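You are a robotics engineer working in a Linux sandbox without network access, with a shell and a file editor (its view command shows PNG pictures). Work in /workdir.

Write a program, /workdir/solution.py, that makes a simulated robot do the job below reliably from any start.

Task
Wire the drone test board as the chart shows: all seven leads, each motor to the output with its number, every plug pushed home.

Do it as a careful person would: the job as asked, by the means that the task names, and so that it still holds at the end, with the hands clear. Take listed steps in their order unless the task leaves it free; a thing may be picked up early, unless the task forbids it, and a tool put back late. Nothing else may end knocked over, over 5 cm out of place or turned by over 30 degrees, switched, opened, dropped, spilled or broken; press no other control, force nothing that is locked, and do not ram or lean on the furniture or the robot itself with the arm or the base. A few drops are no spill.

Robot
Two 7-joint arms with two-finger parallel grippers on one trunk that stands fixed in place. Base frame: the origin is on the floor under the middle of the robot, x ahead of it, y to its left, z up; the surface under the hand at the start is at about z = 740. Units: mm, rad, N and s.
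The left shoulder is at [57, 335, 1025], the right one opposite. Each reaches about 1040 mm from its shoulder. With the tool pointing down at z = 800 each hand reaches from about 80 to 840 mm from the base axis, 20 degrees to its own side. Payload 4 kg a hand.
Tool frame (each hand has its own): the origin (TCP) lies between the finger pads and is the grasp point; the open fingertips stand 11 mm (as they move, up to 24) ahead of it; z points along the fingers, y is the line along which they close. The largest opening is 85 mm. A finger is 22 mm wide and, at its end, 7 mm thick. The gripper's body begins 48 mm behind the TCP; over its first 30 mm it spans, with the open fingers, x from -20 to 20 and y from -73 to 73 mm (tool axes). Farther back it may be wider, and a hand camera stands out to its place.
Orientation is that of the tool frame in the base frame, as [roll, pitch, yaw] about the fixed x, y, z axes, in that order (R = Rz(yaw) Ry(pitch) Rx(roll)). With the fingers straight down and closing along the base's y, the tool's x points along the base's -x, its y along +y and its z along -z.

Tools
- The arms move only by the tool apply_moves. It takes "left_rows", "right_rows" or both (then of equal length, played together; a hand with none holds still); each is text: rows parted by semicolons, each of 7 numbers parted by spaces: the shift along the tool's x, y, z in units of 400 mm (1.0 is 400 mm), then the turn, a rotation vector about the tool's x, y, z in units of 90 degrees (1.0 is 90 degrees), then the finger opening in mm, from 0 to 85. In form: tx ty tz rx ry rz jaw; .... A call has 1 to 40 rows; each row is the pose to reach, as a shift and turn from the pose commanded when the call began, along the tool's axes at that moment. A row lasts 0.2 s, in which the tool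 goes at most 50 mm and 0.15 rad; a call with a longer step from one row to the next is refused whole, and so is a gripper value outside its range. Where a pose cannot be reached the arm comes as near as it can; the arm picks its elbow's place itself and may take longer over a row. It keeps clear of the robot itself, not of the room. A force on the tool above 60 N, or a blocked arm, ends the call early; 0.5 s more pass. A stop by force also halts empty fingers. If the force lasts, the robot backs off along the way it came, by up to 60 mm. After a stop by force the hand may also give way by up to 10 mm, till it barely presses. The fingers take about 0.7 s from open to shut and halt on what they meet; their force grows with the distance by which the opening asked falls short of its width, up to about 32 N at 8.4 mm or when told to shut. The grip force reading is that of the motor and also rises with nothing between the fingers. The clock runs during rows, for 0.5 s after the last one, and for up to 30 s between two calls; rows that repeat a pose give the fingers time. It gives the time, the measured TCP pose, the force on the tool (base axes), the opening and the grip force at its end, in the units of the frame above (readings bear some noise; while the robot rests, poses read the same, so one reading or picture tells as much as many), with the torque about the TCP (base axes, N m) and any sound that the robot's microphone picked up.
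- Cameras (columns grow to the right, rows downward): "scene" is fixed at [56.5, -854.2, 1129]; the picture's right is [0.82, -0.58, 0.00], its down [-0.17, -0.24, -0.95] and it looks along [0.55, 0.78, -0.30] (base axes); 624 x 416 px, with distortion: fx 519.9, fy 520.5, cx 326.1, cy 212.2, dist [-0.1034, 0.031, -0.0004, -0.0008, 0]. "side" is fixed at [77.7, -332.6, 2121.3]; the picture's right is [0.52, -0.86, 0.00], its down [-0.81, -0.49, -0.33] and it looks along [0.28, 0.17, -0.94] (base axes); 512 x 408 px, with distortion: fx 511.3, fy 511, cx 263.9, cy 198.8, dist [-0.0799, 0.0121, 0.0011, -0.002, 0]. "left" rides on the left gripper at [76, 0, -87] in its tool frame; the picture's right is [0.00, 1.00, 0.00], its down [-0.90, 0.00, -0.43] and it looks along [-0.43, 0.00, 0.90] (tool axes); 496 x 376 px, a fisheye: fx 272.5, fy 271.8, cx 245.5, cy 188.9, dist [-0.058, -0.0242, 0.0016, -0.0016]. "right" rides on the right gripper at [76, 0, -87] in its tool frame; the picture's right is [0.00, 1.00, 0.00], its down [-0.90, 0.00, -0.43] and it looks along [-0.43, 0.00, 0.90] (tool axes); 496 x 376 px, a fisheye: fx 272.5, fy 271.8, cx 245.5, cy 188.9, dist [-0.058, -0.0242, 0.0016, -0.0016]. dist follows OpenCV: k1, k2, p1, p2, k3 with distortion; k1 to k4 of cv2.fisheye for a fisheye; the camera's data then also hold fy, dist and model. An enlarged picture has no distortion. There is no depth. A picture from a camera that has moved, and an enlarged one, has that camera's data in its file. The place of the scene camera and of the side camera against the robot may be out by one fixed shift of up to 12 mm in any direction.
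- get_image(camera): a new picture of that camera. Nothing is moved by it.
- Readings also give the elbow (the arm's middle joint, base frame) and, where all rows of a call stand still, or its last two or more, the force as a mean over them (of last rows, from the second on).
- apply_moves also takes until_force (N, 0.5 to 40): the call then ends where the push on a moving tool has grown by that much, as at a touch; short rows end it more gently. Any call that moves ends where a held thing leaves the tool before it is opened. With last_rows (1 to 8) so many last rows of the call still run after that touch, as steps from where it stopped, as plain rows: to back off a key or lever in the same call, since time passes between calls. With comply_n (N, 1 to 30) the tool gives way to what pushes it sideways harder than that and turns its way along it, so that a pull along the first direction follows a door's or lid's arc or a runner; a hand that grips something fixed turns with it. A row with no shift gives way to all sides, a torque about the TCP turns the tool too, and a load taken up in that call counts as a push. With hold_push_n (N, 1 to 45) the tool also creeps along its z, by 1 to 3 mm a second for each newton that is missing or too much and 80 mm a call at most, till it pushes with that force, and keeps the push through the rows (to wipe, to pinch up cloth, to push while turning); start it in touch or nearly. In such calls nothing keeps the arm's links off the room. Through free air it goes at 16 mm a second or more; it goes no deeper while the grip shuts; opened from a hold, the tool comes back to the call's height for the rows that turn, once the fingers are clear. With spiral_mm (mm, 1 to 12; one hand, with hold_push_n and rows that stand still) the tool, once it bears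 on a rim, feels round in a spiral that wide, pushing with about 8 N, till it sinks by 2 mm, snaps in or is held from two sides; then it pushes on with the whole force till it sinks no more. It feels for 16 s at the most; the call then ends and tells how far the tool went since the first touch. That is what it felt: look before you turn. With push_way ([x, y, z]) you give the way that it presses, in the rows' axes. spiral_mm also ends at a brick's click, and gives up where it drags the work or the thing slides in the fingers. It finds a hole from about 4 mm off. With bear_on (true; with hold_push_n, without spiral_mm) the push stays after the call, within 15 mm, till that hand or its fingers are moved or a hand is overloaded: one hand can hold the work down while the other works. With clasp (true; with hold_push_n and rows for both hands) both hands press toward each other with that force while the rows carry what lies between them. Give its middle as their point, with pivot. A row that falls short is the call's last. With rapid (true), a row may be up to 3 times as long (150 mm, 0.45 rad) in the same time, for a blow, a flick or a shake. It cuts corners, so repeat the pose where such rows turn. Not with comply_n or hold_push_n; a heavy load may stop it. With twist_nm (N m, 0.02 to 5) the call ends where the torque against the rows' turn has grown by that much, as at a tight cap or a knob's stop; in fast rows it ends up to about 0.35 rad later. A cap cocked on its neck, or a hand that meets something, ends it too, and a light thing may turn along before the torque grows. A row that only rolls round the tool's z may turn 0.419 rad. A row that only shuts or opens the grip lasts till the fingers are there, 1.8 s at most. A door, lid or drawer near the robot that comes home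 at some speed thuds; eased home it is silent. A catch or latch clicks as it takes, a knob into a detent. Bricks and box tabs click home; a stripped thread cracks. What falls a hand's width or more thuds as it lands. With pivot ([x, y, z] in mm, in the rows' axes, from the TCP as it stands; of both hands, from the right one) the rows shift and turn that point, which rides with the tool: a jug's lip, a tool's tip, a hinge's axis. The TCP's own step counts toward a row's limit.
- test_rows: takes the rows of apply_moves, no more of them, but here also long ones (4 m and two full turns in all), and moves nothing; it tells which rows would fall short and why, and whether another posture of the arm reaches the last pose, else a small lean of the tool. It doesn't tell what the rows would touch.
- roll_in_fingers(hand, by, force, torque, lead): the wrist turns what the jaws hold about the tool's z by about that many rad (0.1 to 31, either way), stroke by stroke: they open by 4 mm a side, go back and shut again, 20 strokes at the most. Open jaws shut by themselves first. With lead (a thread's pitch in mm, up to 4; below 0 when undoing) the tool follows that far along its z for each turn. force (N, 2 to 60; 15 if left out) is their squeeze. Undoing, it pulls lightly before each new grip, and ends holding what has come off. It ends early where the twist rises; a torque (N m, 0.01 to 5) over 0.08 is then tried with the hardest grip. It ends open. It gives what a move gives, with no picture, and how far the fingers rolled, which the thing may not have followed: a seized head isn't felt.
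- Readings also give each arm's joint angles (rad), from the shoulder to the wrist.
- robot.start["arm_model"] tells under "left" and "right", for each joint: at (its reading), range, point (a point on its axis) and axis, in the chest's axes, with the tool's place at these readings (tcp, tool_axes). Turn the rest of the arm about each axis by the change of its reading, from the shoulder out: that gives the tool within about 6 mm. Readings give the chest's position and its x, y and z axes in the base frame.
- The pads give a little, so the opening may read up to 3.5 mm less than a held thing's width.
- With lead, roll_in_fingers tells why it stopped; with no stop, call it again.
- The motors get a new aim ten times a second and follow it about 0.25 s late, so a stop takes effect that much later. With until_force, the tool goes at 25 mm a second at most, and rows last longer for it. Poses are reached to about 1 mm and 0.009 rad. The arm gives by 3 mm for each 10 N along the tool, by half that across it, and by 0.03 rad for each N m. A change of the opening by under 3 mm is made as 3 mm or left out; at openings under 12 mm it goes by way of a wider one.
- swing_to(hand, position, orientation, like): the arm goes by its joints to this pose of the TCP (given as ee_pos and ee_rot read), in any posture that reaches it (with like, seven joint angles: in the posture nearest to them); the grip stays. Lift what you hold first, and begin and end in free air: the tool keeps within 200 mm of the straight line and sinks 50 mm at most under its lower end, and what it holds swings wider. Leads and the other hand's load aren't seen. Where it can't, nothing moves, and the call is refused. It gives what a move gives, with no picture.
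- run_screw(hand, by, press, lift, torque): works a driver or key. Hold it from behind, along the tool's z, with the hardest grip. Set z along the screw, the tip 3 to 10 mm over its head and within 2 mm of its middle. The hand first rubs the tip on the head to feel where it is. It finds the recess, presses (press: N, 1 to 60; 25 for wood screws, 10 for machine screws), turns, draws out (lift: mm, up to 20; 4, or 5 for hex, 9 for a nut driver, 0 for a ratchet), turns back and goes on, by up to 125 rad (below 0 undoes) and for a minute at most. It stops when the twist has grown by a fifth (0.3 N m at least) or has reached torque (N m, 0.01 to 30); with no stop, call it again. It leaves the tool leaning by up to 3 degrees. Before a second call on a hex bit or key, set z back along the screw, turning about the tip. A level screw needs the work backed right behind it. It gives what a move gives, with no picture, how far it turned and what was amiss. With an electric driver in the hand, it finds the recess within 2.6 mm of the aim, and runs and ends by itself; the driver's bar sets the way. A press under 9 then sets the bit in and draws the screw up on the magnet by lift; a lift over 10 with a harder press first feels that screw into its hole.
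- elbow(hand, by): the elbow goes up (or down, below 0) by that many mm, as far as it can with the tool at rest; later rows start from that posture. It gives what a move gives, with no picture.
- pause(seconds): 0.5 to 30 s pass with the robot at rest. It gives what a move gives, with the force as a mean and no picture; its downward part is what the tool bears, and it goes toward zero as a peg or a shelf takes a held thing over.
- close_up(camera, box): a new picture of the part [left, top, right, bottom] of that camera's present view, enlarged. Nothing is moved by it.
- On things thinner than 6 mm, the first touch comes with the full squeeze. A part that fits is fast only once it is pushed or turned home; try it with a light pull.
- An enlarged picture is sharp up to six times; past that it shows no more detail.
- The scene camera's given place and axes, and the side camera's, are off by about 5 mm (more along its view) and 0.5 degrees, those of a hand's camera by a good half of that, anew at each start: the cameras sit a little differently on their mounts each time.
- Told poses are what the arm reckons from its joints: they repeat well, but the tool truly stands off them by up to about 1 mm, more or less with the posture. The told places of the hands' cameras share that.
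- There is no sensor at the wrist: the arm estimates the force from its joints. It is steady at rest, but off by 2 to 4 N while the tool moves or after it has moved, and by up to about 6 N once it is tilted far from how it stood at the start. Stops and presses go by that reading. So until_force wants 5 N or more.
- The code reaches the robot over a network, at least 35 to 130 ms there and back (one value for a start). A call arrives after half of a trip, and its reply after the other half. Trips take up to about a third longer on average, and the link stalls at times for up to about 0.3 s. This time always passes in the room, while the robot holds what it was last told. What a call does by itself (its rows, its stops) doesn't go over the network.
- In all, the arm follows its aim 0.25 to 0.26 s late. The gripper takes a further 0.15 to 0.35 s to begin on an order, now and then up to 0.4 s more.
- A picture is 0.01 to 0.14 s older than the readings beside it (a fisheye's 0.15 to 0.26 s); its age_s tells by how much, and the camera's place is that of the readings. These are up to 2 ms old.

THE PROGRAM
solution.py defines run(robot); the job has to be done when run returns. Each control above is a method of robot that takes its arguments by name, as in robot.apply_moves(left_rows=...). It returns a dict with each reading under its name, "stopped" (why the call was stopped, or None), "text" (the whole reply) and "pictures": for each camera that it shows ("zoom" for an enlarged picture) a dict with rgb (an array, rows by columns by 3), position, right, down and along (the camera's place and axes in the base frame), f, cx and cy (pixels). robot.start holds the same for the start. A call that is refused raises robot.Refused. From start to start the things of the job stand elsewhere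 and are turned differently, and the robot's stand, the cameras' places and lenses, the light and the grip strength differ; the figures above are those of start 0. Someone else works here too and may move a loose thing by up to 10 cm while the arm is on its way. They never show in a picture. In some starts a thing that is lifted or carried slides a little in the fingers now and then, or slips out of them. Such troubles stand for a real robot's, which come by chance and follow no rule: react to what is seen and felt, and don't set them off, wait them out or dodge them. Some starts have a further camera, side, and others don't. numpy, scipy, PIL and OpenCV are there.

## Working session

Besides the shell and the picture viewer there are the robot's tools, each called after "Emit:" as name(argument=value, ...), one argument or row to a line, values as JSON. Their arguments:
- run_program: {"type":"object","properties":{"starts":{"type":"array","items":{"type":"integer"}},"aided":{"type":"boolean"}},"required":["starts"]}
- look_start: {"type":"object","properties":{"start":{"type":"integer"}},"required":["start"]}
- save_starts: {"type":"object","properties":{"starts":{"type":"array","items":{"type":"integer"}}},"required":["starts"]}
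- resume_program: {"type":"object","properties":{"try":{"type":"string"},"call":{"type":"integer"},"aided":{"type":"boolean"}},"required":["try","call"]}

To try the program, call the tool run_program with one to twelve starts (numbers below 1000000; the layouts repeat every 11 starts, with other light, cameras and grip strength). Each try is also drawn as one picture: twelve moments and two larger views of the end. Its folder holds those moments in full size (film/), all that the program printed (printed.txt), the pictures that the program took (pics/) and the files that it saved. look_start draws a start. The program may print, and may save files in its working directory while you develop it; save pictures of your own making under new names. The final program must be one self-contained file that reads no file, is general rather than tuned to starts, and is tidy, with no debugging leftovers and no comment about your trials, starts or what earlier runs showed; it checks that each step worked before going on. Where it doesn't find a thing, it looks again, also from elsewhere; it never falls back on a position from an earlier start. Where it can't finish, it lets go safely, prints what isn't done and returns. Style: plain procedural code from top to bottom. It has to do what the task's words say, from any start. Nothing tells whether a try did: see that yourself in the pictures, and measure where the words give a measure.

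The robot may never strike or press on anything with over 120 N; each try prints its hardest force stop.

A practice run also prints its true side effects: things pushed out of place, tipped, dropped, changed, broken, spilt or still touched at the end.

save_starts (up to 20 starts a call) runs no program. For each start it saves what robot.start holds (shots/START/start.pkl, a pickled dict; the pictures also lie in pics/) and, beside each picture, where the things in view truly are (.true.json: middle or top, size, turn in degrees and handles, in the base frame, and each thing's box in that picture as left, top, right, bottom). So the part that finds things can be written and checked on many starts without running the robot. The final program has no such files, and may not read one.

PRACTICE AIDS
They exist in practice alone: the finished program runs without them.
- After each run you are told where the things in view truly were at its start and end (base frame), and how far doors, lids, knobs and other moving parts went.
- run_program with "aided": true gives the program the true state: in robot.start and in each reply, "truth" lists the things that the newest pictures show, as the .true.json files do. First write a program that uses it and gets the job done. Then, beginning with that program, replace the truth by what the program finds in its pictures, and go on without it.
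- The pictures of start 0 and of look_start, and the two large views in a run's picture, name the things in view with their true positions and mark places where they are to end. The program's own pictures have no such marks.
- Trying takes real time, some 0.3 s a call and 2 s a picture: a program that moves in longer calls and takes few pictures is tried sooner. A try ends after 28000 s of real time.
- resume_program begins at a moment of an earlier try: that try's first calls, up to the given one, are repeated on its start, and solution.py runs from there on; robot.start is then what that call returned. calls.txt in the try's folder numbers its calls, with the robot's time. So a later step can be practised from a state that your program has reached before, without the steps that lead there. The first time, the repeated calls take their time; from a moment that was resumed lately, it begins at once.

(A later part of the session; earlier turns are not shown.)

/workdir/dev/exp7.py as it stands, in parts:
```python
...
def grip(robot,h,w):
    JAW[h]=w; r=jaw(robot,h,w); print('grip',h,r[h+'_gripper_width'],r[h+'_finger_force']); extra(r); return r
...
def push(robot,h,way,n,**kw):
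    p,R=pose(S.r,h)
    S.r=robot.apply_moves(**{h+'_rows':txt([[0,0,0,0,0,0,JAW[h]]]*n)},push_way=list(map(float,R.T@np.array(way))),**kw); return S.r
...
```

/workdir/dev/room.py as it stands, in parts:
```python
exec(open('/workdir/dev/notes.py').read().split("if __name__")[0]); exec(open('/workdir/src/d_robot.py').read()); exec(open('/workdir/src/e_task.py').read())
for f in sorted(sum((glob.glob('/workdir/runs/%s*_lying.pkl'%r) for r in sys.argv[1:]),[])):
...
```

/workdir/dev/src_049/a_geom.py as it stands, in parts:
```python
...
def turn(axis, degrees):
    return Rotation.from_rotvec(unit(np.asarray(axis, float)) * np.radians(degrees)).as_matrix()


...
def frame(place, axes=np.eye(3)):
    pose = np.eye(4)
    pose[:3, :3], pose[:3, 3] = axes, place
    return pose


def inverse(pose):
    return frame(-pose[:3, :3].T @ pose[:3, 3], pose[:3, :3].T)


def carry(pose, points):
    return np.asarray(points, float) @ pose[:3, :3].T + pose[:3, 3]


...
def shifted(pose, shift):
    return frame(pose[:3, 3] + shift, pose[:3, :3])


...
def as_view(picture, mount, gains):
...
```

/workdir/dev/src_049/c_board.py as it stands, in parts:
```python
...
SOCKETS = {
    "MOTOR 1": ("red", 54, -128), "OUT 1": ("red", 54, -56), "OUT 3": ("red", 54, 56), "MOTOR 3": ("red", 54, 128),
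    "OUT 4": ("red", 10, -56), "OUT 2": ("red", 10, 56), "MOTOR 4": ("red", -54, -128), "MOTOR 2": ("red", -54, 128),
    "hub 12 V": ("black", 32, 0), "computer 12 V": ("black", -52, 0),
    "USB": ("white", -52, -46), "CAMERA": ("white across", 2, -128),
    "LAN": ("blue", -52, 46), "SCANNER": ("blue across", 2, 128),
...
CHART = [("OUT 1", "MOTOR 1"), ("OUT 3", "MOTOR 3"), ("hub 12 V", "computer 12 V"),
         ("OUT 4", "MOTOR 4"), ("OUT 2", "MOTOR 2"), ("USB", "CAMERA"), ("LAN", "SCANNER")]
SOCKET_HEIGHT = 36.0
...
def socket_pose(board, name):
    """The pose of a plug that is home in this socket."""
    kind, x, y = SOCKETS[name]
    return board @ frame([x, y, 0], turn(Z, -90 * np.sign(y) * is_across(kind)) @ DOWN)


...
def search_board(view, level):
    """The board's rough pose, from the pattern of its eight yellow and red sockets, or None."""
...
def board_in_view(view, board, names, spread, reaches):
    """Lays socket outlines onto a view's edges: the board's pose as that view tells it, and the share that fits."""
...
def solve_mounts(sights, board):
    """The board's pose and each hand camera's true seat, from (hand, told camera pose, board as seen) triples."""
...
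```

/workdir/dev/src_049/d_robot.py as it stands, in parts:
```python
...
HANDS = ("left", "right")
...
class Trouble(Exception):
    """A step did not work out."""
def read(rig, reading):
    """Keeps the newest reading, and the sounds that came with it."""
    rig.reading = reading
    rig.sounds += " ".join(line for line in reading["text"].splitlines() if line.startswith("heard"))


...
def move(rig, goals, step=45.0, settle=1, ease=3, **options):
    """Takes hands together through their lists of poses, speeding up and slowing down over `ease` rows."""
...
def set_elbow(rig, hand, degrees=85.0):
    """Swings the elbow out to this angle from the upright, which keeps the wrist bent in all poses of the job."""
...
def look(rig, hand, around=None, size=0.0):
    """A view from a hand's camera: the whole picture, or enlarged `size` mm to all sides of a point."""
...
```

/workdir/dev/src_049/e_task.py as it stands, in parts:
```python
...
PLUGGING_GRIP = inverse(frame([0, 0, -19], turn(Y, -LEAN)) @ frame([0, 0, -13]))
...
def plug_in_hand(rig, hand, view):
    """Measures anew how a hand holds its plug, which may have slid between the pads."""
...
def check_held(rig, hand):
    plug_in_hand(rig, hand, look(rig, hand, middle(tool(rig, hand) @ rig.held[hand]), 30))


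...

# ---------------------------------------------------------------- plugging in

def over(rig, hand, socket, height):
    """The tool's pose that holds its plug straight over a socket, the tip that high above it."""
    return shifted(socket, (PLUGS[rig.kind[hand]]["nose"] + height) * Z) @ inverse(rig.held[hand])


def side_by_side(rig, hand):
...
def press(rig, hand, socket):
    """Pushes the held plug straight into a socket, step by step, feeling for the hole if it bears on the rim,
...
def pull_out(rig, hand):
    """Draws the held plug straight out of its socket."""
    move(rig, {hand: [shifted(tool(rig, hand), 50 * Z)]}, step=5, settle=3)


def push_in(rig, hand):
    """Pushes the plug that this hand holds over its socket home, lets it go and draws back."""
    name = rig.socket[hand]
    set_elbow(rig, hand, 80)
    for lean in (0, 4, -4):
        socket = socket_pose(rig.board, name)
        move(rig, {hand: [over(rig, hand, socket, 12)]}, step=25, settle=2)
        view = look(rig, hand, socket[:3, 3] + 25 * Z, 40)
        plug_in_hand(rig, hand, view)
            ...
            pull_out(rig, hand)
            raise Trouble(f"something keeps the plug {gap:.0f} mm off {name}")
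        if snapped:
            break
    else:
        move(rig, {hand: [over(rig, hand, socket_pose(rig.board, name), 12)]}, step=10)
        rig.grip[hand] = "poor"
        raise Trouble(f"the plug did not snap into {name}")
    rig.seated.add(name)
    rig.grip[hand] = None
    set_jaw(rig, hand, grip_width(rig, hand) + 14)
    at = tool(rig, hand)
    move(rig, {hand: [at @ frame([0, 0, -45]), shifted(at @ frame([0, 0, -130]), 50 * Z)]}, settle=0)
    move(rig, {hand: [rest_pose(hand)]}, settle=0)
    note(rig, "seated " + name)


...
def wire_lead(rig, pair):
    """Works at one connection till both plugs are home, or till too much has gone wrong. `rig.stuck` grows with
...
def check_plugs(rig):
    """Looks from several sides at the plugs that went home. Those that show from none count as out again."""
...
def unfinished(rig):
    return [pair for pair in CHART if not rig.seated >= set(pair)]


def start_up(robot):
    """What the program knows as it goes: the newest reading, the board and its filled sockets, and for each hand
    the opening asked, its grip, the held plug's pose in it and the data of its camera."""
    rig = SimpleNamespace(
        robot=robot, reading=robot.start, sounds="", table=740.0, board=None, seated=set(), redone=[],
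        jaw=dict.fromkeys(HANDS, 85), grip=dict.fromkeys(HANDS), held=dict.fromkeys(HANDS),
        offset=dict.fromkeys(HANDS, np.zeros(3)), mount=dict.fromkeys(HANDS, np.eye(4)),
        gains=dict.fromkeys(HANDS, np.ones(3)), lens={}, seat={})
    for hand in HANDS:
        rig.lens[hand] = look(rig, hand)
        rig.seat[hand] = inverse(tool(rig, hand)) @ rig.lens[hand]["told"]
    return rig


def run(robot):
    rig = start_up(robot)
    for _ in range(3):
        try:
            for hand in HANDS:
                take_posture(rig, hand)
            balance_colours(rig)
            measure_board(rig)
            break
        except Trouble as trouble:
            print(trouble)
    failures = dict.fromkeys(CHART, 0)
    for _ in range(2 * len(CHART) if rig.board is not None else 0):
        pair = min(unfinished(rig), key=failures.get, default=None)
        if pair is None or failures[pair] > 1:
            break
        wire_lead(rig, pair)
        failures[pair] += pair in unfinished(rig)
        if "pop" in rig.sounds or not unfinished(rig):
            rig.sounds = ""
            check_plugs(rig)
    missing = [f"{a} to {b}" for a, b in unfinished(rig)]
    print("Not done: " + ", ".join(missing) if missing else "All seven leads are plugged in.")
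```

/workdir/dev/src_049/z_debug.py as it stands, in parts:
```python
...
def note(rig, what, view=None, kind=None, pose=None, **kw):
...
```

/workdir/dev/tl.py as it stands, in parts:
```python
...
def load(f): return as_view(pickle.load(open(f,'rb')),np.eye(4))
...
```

View /workdir/v/a.png

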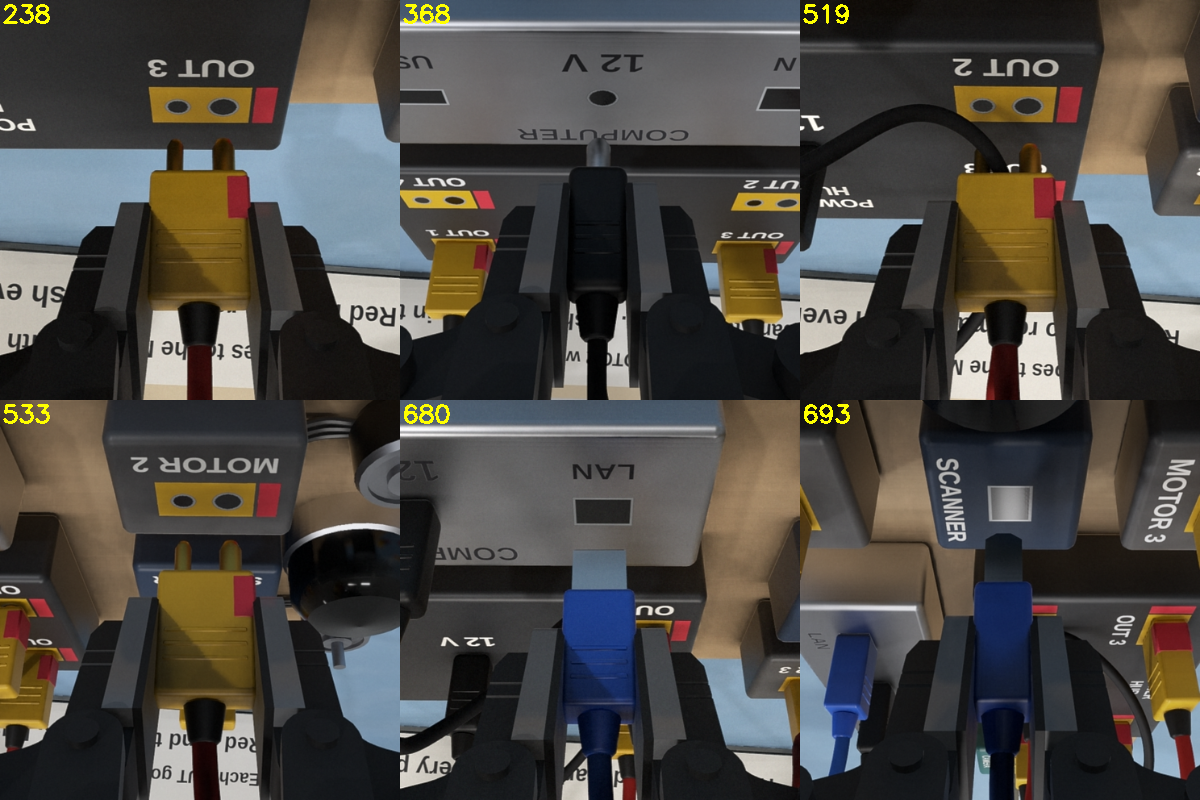

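View /workdir/runs/049_start7010/film.png

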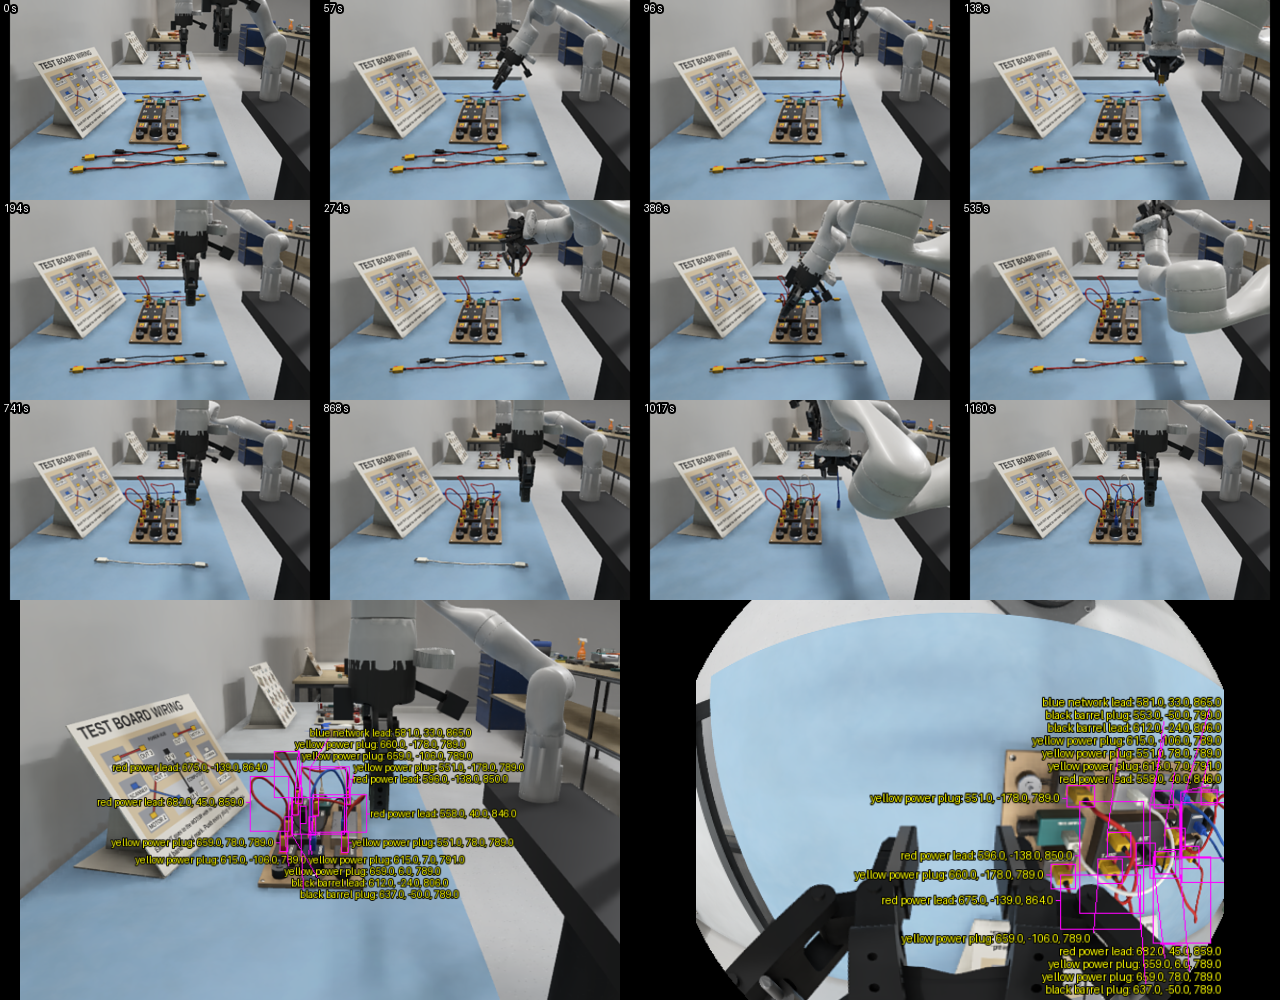

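```bash
cd /workdir; sed -n 515,536p runs/049_start7010/calls.txt | cut -c1-260; python3 - <<'E'
import glob,re,numpy as np,collections
G=collections.defaultdict(list); nose={'OUT':9.7,'MOT':9.7,'hub':9.5,'com':9.5,'USB':9,'CAM':9,'LAN':13.5,'SCA':13.5}
for f in sorted(glob.glob('runs/03[7-9]*/log.txt')+glob.glob('runs/04*/log.txt')):
    for l in open(f):
        m=re.search(r' socket (.*?) share=([\d.]+) off=\[(.*?)\]',l)
        if m: name=m.group(1); snapped=False; off=float(m.group(3).split()[2]); peak=0
        if 'heard' in l and 'snap' in l: snapped=True
        m=re.search(r' push tip=\[(.*?)\] force=\[(.*?)\]',l)
        if m: peak=float(m.group(2).split()[2]); last=float(m.group(1).split()[2])
        m=re.search(r'eased tip=\[(.*?)\] force=\[(.*?)\]',l)
        if m and snapped: G[name].append((float(m.group(1).split()[2])+nose[name[:3]],peak,f[5:18],float(m.group(1).split()[1])))
for k,v in G.items():
    g=np.array([x[0] for x in v]); print('%-14s'%k,len(g),np.percentile(g,[0,10,50,90,97,100]).round(2),'F',np.percentile([x[1] for x in v],[0,50,100]).round(0),[(round(x[0],1),x[2]) for x in v if x[0]>0.9])
E
grep -l "something keeps" runs/*/printed.txt
```

```text
515 905.1 s apply_moves
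516 907.1 s apply_moves
517 907.2 s close_up
518 909.1 s apply_moves
519 910.7 s apply_moves
520 910.8 s close_up
521 915.1 s apply_moves
522 918.0 s apply_moves
523 919.4 s apply_moves
524 920.7 s apply_moves
525 923.5 s apply_moves
526 930.1 s pause
527 930.2 s close_up
528 930.5 s close_up
529 930.8 s close_up
530 933.5 s elbow
531 935.7 s apply_moves
532 935.8 s close_up
533 937.0 s close_up
534 938.7 s elbow
535 940.5 s apply_moves
536 940.5 s close_up
OUT 1          54 [-1.03 -0.75 -0.32  0.14  0.19  1.77] F [20. 24. 26.] [(1.8, '037_start126/')]
MOTOR 1        54 [-0.76 -0.57 -0.21  0.2   0.3   0.47] F [18. 23. 27.] []
OUT 3          54 [-0.8  -0.48 -0.2   0.03  0.4   0.51] F [18. 21. 28.] []
MOTOR 3        54 [-0.73 -0.55 -0.18  0.19  0.26  0.53] F [19. 22. 26.] []
hub 12 V       55 [-1.45 -1.08 -0.68 -0.32 -0.17 -0.03] F [ 8. 15. 17.] []
computer 12 V  55 [-1.69 -1.27 -0.87 -0.47 -0.22 -0.14] F [ 7. 12. 18.] []
OUT 4          54 [-1.77 -0.66 -0.26  0.07  0.19  0.35] F [19. 23. 33.] []
MOTOR 4        54 [-0.73 -0.35 -0.11  0.28  0.36  0.97] F [18. 21. 24.] [(1.0, '040_start149/')]
OUT 2          53 [-0.82 -0.52 -0.15  0.24  0.27  0.35] F [18. 22. 26.] []
MOTOR 2        53 [-1.3  -0.47 -0.12  0.2   0.38  0.57] F [16. 20. 36.] []
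USB            54 [-1.17 -0.9  -0.46 -0.05  0.26  0.55] F [10. 16. 20.] []
CAMERA         53 [-1.13 -0.55  0.12  0.72  0.87  1.64] F [10. 14. 17.] [(1.6, '038_start132/'), (0.9, '040_start157/')]
LAN            53 [-4.62 -0.82 -0.01  0.45  0.68  1.22] F [10. 17. 37.] [(1.2, '040_start152/')]
SCANNER        53 [-1.54 -0.33  0.13  0.87  1.2   1.41] F [11. 13. 19.] [(1.3, '038_start134/'), (1.0, '038_start135/'), (1.0, '039_start138/'), (1.1, '040_start150/'), (1.4, '043_start203/')]
runs/036_start110/printed.txt
runs/036_start119/printed.txt
```

```bash
cd /workdir; cat dev/mkexp.py; tail -45 dev/exp.py; head -5 runs/049_start7010/calls.txt; sed -n 470,512p runs/049_start7010/calls.txt | tr '\n' '|'; echo; ls runs/049_start7010/pics | grep png | tr '\n' ' ' | grep -o "4[89][0-9]_.*54[0-9]_zoom.png"; grep -B16 -A1 "seated OUT 1" runs/037_start126/log.txt | grep -v "  c" | cut -c1-220;  grep -B22 "seated MOTOR 4" runs/040_start149/log.txt | grep -v "  c" | cut -c1-220
```

```text
import sys,glob,pickle,numpy as np
run,n,hand,name,body=sys.argv[1:6]; d='runs/'+run.replace('_','_start')
h=pickle.load(open(glob.glob(d+'/n%03d_held.pkl'%int(n))[0],'rb')); s=pickle.load(open(glob.glob(d+'/n%03d_socket.pkl'%(int(n)+1))[0],'rb'))
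inv=np.linalg.inv; v=h['view']; T=v['told']@inv(h['seat'][hand]); A=lambda a:'np.array(%r)'%a.tolist()
open('dev/exp.py','w').write('''
def start_exp(robot):
    rig = start_up(robot); hand = %r
    rig.board = %s; rig.mount[hand] = %s; rig.held[hand] = %s; rig.table = %r
    rig.kind = {hand: %r}; rig.socket = {hand: %r}; rig.jaw[hand] = 0; rig.grip[hand] = "good"
    return rig, hand, socket_pose(%s, rig.socket[hand])
def lean_of(rig, hand, socket, what):
    view = look(rig, hand, middle(socket), 30)
    p, share = max((fit_plug([view], rig.kind[hand], st, st, [1, 1, 1, 3, 1, 1], (1.5, 1, 0.6, 0.4)) for st in [socket @ frame([0, 0, -0.17 * abs(a)], turn(X, a)) for a in (-5, 0, 5)]), key=lambda f: f[1])
    g = inverse(socket) @ p
    note(rig, "lean", view, rig.kind[hand], p)
    print(what, "lean", np.degrees(rotvec(g[:3, :3])).round(1), "at", g[:3, 3].round(1), "share %%.2f" %% share, "F", force(rig, hand), "T", rig.reading[hand + "_wrist_torque"], "tool", rig.reading[hand + "_ee_pos"], np.degrees(rotvec(socket[:3, :3] @ (tool(rig, hand) @ rig.held[hand])[:3, :3].T)).round(1))
def leave(rig, hand, socket):
    lean_of(rig, hand, socket, "shut")
    set_jaw(rig, hand, grip_width(rig, hand) + 14); wait(rig, 0.5)
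    lean_of(rig, hand, socket, "open")
    at = tool(rig, hand)
    move(rig, {hand: [at @ frame([0, 0, -45])]}); wait(rig, 0.5)
    lean_of(rig, hand, socket, "back")
def run(robot):
    rig, hand, socket = start_exp(robot)
    %s
'''%(hand,A(h['board']),A(inv(v['told'])@v['pose']),A(inv(T)@h['pose']),float(h['table']),h['kind'],name,A(s['pose']),body.replace('\\n','\n    ')))

def start_exp(robot):
    rig = start_up(robot); hand = 'left'
    rig.board = np.array([[0.9999954388701416, 0.0030203044404407946, 0.0, 604.303692428063], [-0.0030203044404407946, 0.9999954388701416, 0.0, -50.69352202456826], [0.0, 0.0, 1.0, 776.6371427019691], [0.0, 0.0, 0.0, 1.0]]); rig.mount[hand] = np.array([[0.9999930143216652, -0.0016194679110822408, 0.0033687730043363232, 1.8122061125110918], [0.0016301290897606784, 0.9999936646944529, -0.003164371992796623, -2.9371036695351904], [-0.003363627063228959, 0.0031698414223830934, 0.9999893190021263, 1.6919753841531104], [0.0, 0.0, 0.0, 1.0]]); rig.held[hand] = np.array([[0.8386851865625584, -0.004280593175167574, 0.5445997010305789, 10.174054741527243], [0.003800411705157112, 0.9999907636568193, 0.0020073544589117795, -0.030179741839518215], [-0.5446032635886408, 0.00038616462955204226, 0.8386937081947621, 29.332078073478158], [0.0, 0.0, 0.0, 1.0]]); rig.table = 740.6371427019691
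    rig.kind = {hand: 'red'}; rig.socket = {hand: 'MOTOR 2'}; rig.jaw[hand] = 0; rig.grip[hand] = "good"
    return rig, hand, socket_pose(np.array([[0.9999964548698502, 0.0026626538859531234, -2.2847666719071312e-05, 604.3615544608692], [-0.002662651793041849, 0.9999964509823042, 9.114946797822757e-05, -50.29596716710758], [2.3090285117412597e-05, -9.108830946074412e-05, 0.9999999955848794, 776.6399672852024], [0.0, 0.0, 0.0, 1.0]]), rig.socket[hand])
def lean_of(rig, hand, socket, what):
    view = look(rig, hand, middle(socket), 30)
    p, share = max((fit_plug([view], rig.kind[hand], st, st, [1, 1, 1, 3, 1, 1], (1.5, 1, 0.6, 0.4)) for st in [socket @ frame([0, 0, -0.17 * abs(a)], turn(X, a)) for a in (-5, 0, 5)]), key=lambda f: f[1])
    g = inverse(socket) @ p
    note(rig, "lean", view, rig.kind[hand], p)
    print(what, "lean", np.degrees(rotvec(g[:3, :3])).round(1), "at", g[:3, 3].round(1), "share %.2f" % share, "F", force(rig, hand), "T", rig.reading[hand + "_wrist_torque"], "tool", rig.reading[hand + "_ee_pos"], np.degrees(rotvec(socket[:3, :3] @ (tool(rig, hand) @ rig.held[hand])[:3, :3].T)).round(1))
def leave(rig, hand, socket):
    lean_of(rig, hand, socket, "shut")
    set_jaw(rig, hand, grip_width(rig, hand) + 14); wait(rig, 0.5)
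    lean_of(rig, hand, socket, "open")
    at = tool(rig, hand)
    move(rig, {hand: [at @ frame([0, 0, -45])]}); wait(rig, 0.5)
    lean_of(rig, hand, socket, "back")
def run(robot):
    rig, hand, socket = start_exp(robot)
    leave(rig, hand, socket)
1 0.1 s get_image
2 0.2 s get_image
3 15.0 s swing_to
4 26.9 s swing_to
5 28.5 s apply_moves
470 834.1 s apply_moves|471 835.1 s apply_moves|472 836.1 s apply_moves|473 837.1 s apply_moves|474 838.1 s apply_moves|475 839.1 s apply_moves|476 840.1 s apply_moves|477 841.1 s apply_moves|478 842.7 s apply_moves|479 844.7 s apply_moves|480 847.2 s apply_moves|481 848.9 s apply_moves|482 851.0 s apply_moves|483 851.1 s close_up|484 853.0 s apply_moves|485 854.0 s apply_moves|486 855.0 s apply_moves|487 856.0 s apply_moves|488 857.0 s apply_moves|489 858.0 s apply_moves|490 859.0 s apply_moves|491 860.0 s apply_moves|492 861.8 s apply_moves|493 864.0 s apply_moves|494 865.4 s apply_moves|495 865.5 s get_image|496 866.2 s get_image|497 868.3 s apply_moves|498 870.3 s apply_moves|499 870.4 s close_up|500 872.6 s apply_moves|501 874.2 s apply_moves|502 875.6 s apply_moves|503 878.9 s apply_moves|504 883.2 s apply_moves|505 887.6 s apply_moves|506 894.2 s pause|507 894.3 s close_up|508 894.6 s close_up|509 895.0 s close_up|510 898.1 s elbow|511 900.3 s apply_moves|512 900.4 s close_up|
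t=169.2 c=78 push tip=[-1.47  0.13 -2.16] force=[-3.2  4.8  5.6] tilt=[1.48 3.54 0.27]
t=170.3 c=79 push tip=[-1.52  0.09 -2.18] force=[-3.9  1.6 10.7] tilt=[0.61 2.83 0.29]
t=171.3 c=80 push tip=[-1.24 -0.1  -2.5 ] force=[-3.1  5.1 15.2] tilt=[0.1  2.03 0.22]
t=172.4 c=81 push tip=[-1.62 -0.02 -3.06] force=[-1.8  2.6 19.1] tilt=[ 0.3   1.11 -0.12]
     >> heard: snap
t=173.4 c=82 push tip=[-1.39  0.05 -7.7 ] force=[-3.  -0.2 22.4] tilt=[ 0.02  0.71 -0.02]
t=174.5 c=83 eased tip=[-1.31  0.13 -7.93] force=[ 1.2 -0.3 -0.9] grip=34.0
t=180.6 c=86 seated OUT 1 
t=637.5 c=353 above tip=[-0.09 -0.08  1.76]
t=638.5 c=354 push tip=[-0.31  0.29 -2.78] force=[-4.  -0.1 10.8] tilt=[ 0.04 -0.19  0.03]
     >> the right tool went since the first touch: [0.8, 0.5, -0.4]
     >> stopped in row 3 (right hand): it sank and bears again, or is held from two sides; the commanded pose is now the measured one
t=645.8 c=355 spiral tip=[-0.11  0.4  -3.5 ] force=[-1.3  1.  -1.9]
t=646.7 c=356 push tip=[-0.13  0.36 -3.45] force=[-3.1 -0.3  7.6] tilt=[ 0.64 -0.76 -0.14]
t=647.8 c=357 push tip=[-0.3   0.43 -3.89] force=[-5.2 -1.2 15.2] tilt=[ 0.3  -0.25 -0.11]
t=648.8 c=358 push tip=[-0.32  0.42 -4.63] force=[-4.3 -0.9 21.4] tilt=[0.3  0.21 0.12]
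     >> heard: snap
t=649.8 c=359 push tip=[-0.52  0.42 -8.73] force=[-4.7 -1.2 22.3] tilt=[0.05 0.73 0.03]
t=650.7 c=360 eased tip=[-0.52  0.42 -8.73] force=[-1.   0.8 -0.2] grip=38.6
t=655.6 c=363 seated MOTOR 4 
```

```bash
cd /workdir; python3 - <<'E'
p='src/e_task.py'; s=open(p).read()
old=s[s.index('def push_in(rig, hand):'):s.index('    rig.seated.add(name)\n')]
new='''def sweep(rig, hand, socket, width):
    """Lifts the held plug, brings it down so far beside its socket, toward the lane between the inner and the
    outer sockets, and slides it low across the socket to push aside a cable that lies in the way."""
    y = carry(inverse(rig.board), socket[:3, 3])[1]
    aside = np.copysign(1, y * (LANE_Y - abs(y))) * rig.board[:3, 1]
    beside, beyond = shifted(socket, width * aside), shifted(socket, -8 * aside)
    move(rig, {hand: [over(rig, hand, socket, 110), over(rig, hand, beside, 110)]}, step=25)
    check_held(rig, hand)
    if rig.grip[hand] != "good":
        raise Trouble("the plug has slid in the fingers")
    way = [over(rig, hand, place, 2) for place in (beside, beyond, socket)]
    move(rig, {hand: way}, step=5, until_force=15)
    if rig.reading["stopped"]:
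        raise Trouble("something stands in the plug's way")


def push_in(rig, hand):
    """Pushes the plug that this hand holds over its socket home, lets it go and draws back. A plug that snaps
    but stands proud has a cable under it, which is swept aside for another push."""
    name = rig.socket[hand]
    set_elbow(rig, hand, 80)
    for lean in (0, 4, -4):
        socket = socket_pose(rig.board, name)
        move(rig, {hand: [over(rig, hand, socket, 12)]}, step=25, settle=2)
        view = look(rig, hand, socket[:3, 3] + 25 * Z, 40)
        plug_in_hand(rig, hand, view)
        if rig.grip[hand] != "good":
            raise Trouble("the plug has slid in the fingers")
        spread = np.array([0.65, 0.65, 0.7, 0.1, 0.1, 0.3])
        seen, share = board_in_view(view, rig.board, [name], spread, (1.5, 1, 0.6, 0.4))
        note(rig, "socket", view, name, seen, share=share, off=socket_pose(seen, name)[:3, 3] - socket[:3, 3])
        if share > 0.6:
            socket = socket_pose(seen, name)
        snapped, gap = press(rig, hand, socket @ frame([0, 0, 0], turn(Y, lean)))
        while snapped and gap > GAP_LIMITS[rig.lead] and rig.sweeps.count(name) < 2:
            print(f"something keeps the plug {gap:.1f} mm off {name}")
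            rig.sweeps.append(name)
            pull_out(rig, hand)
            sweep(rig, hand, socket, 14 + 8 * rig.sweeps.count(name))
            snapped, gap = press(rig, hand, socket)
        if snapped:
            break
    else:
        move(rig, {hand: [over(rig, hand, socket_pose(rig.board, name), 12)]}, step=10)
        rig.grip[hand] = "poor"
        raise Trouble(f"the plug did not snap into {name}")
    rig.proud[name] = gap > GAP_LIMITS[rig.lead]
'''
s=s.replace(old,new)
s=s.replace('''# ---------------------------------------------------------------- plugging in

''','''# ---------------------------------------------------------------- plugging in

LANE_Y = 92.0
GAP_LIMITS = {"red": 0.8, "black": 0.8, "white": 2.1, "blue": 2.1}


''')
s=s.replace('''seated=set(), redone=[],''','''seated=set(), proud={}, sweeps=[],''')
s=s.replace('''    missing = [f"{a} to {b}" for a, b in unfinished(rig)]
''','''    missing = [f"{a} to {b}" for a, b in unfinished(rig)]
    missing += [f"the plug in {name} is not fully home" for name in rig.seated if rig.proud[name]]
''')
open(p,'w').write(s)
E
./final.sh; sed -n 455,470p runs/049_start7010/calls.txt | tr '\n' '|'; echo; sed -n 1,32p runs/049_start7010/calls.txt | tr '\n' '|'; echo; ls runs/049_start7010/pics | grep png | head -30 | tr '\n' ' '; cat runs/049_start7010/pics/000_left.json; grep -n "def as_view" -A 18 src/a_geom.py; cat dev/tl.py | head -20
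```

```text
unused top: ['run']
rig fields ['board', 'gains', 'grip', 'held', 'jaw', 'kind', 'lead', 'lens', 'missed', 'mount', 'offset', 'proud', 'reading', 'robot', 'seat', 'seated', 'socket', 'sounds', 'stuck', 'sweeps', 'table', 'visited']
lines 1521 over 120: []
455 807.7 s close_up|456 809.6 s apply_moves|457 811.2 s apply_moves|458 811.3 s close_up|459 812.5 s apply_moves|460 817.8 s apply_moves|461 821.4 s apply_moves|462 824.0 s elbow|463 824.1 s close_up|464 826.1 s elbow|465 826.2 s close_up|466 828.1 s apply_moves|467 830.0 s apply_moves|468 831.8 s apply_moves|469 831.9 s close_up|470 834.1 s apply_moves|
1 0.1 s get_image|2 0.2 s get_image|3 15.0 s swing_to|4 26.9 s swing_to|5 28.5 s apply_moves|6 28.6 s get_image|7 28.7 s get_image|8 30.9 s apply_moves|9 31.0 s get_image|10 34.8 s apply_moves|11 34.9 s get_image|12 39.2 s apply_moves|13 39.3 s get_image|14 42.5 s apply_moves|15 42.6 s get_image|16 45.5 s apply_moves|17 48.9 s apply_moves|18 49.0 s get_image|19 53.4 s apply_moves|20 53.5 s get_image|21 56.6 s apply_moves|22 56.7 s get_image|23 60.0 s apply_moves|24 61.5 s apply_moves|25 61.6 s get_image|26 62.1 s get_image|27 64.2 s apply_moves|28 66.2 s apply_moves|29 66.3 s close_up|30 68.6 s apply_moves|31 70.4 s apply_moves|32 71.6 s apply_moves|
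000_left.png 000_right.png 000_scene.png 000_side.png 001_left.png 002_right.png 008_left.png 009_right.png 011_right.png 014_right.png 016_right.png 019_right.png 023_left.png 025_left.png 028_left.png 031_left.png 032_right.png 036_zoom.png 048_zoom.png 049_zoom.png 050_zoom.png 054_zoom.png 055_zoom.png 059_zoom.png 062_zoom.png 072_zoom.png 073_zoom.png 074_zoom.png 076_zoom.png 077_zoom.png {"position": [342.9, 190.1, 1157.3], "right": [-0.0021, 1.0, 0.0007], "down": [0.903, 0.0015, 0.4297], "along": [0.4297, 0.0016, -0.903], "f": 272.5, "cx": 245.5, "cy": 188.9, "fy": 271.8, "dist": [-0.058, -0.0242, 0.0016, -0.0016], "model": "fisheye", "age_s": 0.2}89:def as_view(picture, mount, gains):
90-    told = frame(picture["position"], np.c_[picture["right"], picture["down"], picture["along"]])
91-    told[:3, :3] = Rotation.from_matrix(told[:3, :3]).as_matrix()
92-    return {"rgb": np.float32(np.minimum(picture["rgb"] * gains, 255)), "told": told, "pose": told @ mount,
93-            "focal": np.array([picture["f"], picture.get("fy", picture["f"])]),
94-            "middle": np.array([picture["cx"], picture["cy"]]) - 0.5,
95-            "dist": picture["dist"] if picture.get("model") == "fisheye" else None}
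96-
97-
98-def sample(image, pixels):
99-    pixels = pixels.astype(np.float32)
100-    return cv2.remap(image, pixels[..., 0], pixels[..., 1], cv2.INTER_LINEAR, borderMode=cv2.BORDER_REPLICATE)
101-
102-
103-def in_picture(view, pixels, margin=0):
104-    size = np.array(view["rgb"].shape[1::-1])
105-    return np.all((pixels >= margin) & (pixels <= size - 1 - margin), axis=-1)
106-
107-
import pickle,glob,json,sys,time
TABLE=740.0
exec(open('/workdir/src/a_geom.py').read()); exec(open('/workdir/src/b_plug.py').read())
np.set_printoptions(precision=2,suppress=True,linewidth=160)
def load(f): return as_view(pickle.load(open(f,'rb')),np.eye(4))
def draw(view,kind,pose,im=None,col=(255,0,255)):
    im=view['rgb'].astype(np.uint8).copy() if im is None else im
    P,T=plug_outline(view,kind,pose)
    for q in project(view,carry(pose,P)): cv2.circle(im,tuple(np.round(q*8).astype(int).tolist()),7,col,-1,cv2.LINE_AA,3)
    return im
def sheet(ims,cols,name='/workdir/v/a.png',scale=1):
    h=max(i.shape[0] for i in ims); w=max(i.shape[1] for i in ims); rows=-(-len(ims)//cols); o=np.zeros((rows*h,cols*w,3),np.uint8)
    for k,i in enumerate(ims): o[k//cols*h:k//cols*h+i.shape[0],k%cols*w:k%cols*w+i.shape[1]]=i
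    cv2.imwrite(name,cv2.resize(o,None,fx=scale,fy=scale,interpolation=cv2.INTER_AREA)[:,:,::-1])
def mid(p): return carry(p,[0,0,-14])
```

```bash
cd /workdir; cat > dev/mkexp2.py <<'E'
exec(open('/workdir/dev/tl.py').read()); exec(open('/workdir/src/c_board.py').read())
d='runs/049_start7010/pics/'
def V(n):
    j=json.load(open(d+n+'.json')); j['rgb']=cv2.imread(d+n+'.png')[:,:,::-1]; return as_view(j,np.eye(4),np.ones(3))
board=search_board(V('011_right'),776); sights=[]
for n in ('014_right','016_right','019_right','023_left','025_left','028_left'):
    v=V(n); rough=search_board(v,board[2,3]); seen,share=board_in_view(v,rough,SOCKETS,np.array([8,8,8,1,1,3]),(4,3,2,1.2,1)); print(n,share)
    if share>0.55: sights.append((n[4:],v['told'],seen))
board,mount=solve_mounts(sights,board); print(board)
A=lambda a:'np.array(%r)'%a.tolist()
open('dev/exp.py','w').write('''
def run(robot):
    rig = start_up(robot)
    rig.board = %s
    rig.mount = {"left": %s, "right": %s}
    rig.table = rig.board[2, 3] - SOCKET_HEIGHT
    for hand in HANDS:
        rig.jaw[hand], rig.grip[hand], rig.held[hand] = 0, "good", PLUGGING_GRIP
    rig.seated = {name for pair in CHART[:4] for name in pair}
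    wire_lead(rig, CHART[4])
    print(rig.proud)
    check_plugs(rig)
'''%(A(board),A(mount['left']),A(mount['right'])))
E
python3 dev/mkexp2.py && ./build.sh dev/exp.py
```

```text
014_right 0.8547981977462769
016_right 0.9359756112098694
019_right 0.9390243887901306
023_left 0.8597561120986938
025_left 0.8978658318519592
028_left 0.9326934814453125
[[  1.    -0.     0.   604.97]
 [  0.     1.     0.   -49.1 ]
 [  0.     0.     1.   776.11]
 [  0.     0.     0.     1.  ]]
```

Emit:
resume_program(
  try="049_start7010",
  call=461,
)

```text
start 7010: the program ran to its end; ended at 923 s after 91 calls; force stops 0; side effects: none; picture: runs/050_start7010/film.png
truly, at the start (base frame, mm): red power lead middle [655.0, 216.0, 743.0]; yellow power plug middle [516.0, 180.0, 745.0], turned -75.0 degrees; yellow power plug middle [795.0, 253.0, 745.0], turned -75.0 degrees; red power lead middle [578.0, -279.0, 743.0]; yellow power plug middle [435.0, -296.0, 745.0], turned -83.0 degrees; yellow power plug middle [721.0, -262.0, 745.0], turned -83.0 degrees; red power lead middle [666.0, 286.0, 744.0]; yellow power plug middle [526.0, 252.0, 746.0], turned -74.0 degrees; yellow power plug middle [807.0, 315.0, 745.0], turned -78.0 degrees; red power lead middle [548.0, -342.0, 743.0]; yellow power plug middle [404.0, -356.0, 745.0], turned -84.0 degrees; yellow power plug middle [691.0, -329.0, 745.0], turned -84.0 degrees; black barrel lead middle [569.0, 219.0, 743.0]; black barrel plug middle [425.0, 220.0, 745.0], turned -91.0 degrees; black barrel plug middle [712.0, 214.0, 746.0], turned -95.0 degrees; blue network lead middle [680.0, -397.0, 744.0]
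truly, at the end (base frame, mm): red power lead middle [675.0, -139.0, 864.0]; yellow power plug middle [659.0, -106.0, 789.0], turned 90.0 degrees; yellow power plug middle [660.0, -178.0, 789.0], turned 90.0 degrees; red power lead middle [581.0, 41.0, 862.0]; yellow power plug middle [615.0, 6.0, 789.0], turned 90.0 degrees; yellow power plug middle [551.0, 78.0, 789.0], turned 90.0 degrees; red power lead middle [596.0, -138.0, 850.0]; yellow power plug middle [615.0, -106.0, 789.0], turned 90.0 degrees; yellow power plug middle [551.0, -178.0, 789.0], turned 90.0 degrees; red power lead middle [682.0, 45.0, 859.0]; yellow power plug middle [659.0, 6.0, 789.0], turned 90.0 degrees; yellow power plug middle [659.0, 78.0, 789.0], turned 90.0 degrees; black barrel lead middle [613.0, -29.0, 810.0]; black barrel plug middle [553.0, -50.0, 790.0], turned 91.0 degrees; black barrel plug middle [637.0, -50.0, 789.0], turned 91.0 degrees; blue network lead middle [680.0, -397.0, 744.0]
something keeps the plug 0.8 mm off OUT 2
{'OUT 2': np.False_, 'MOTOR 2': np.False_}
```

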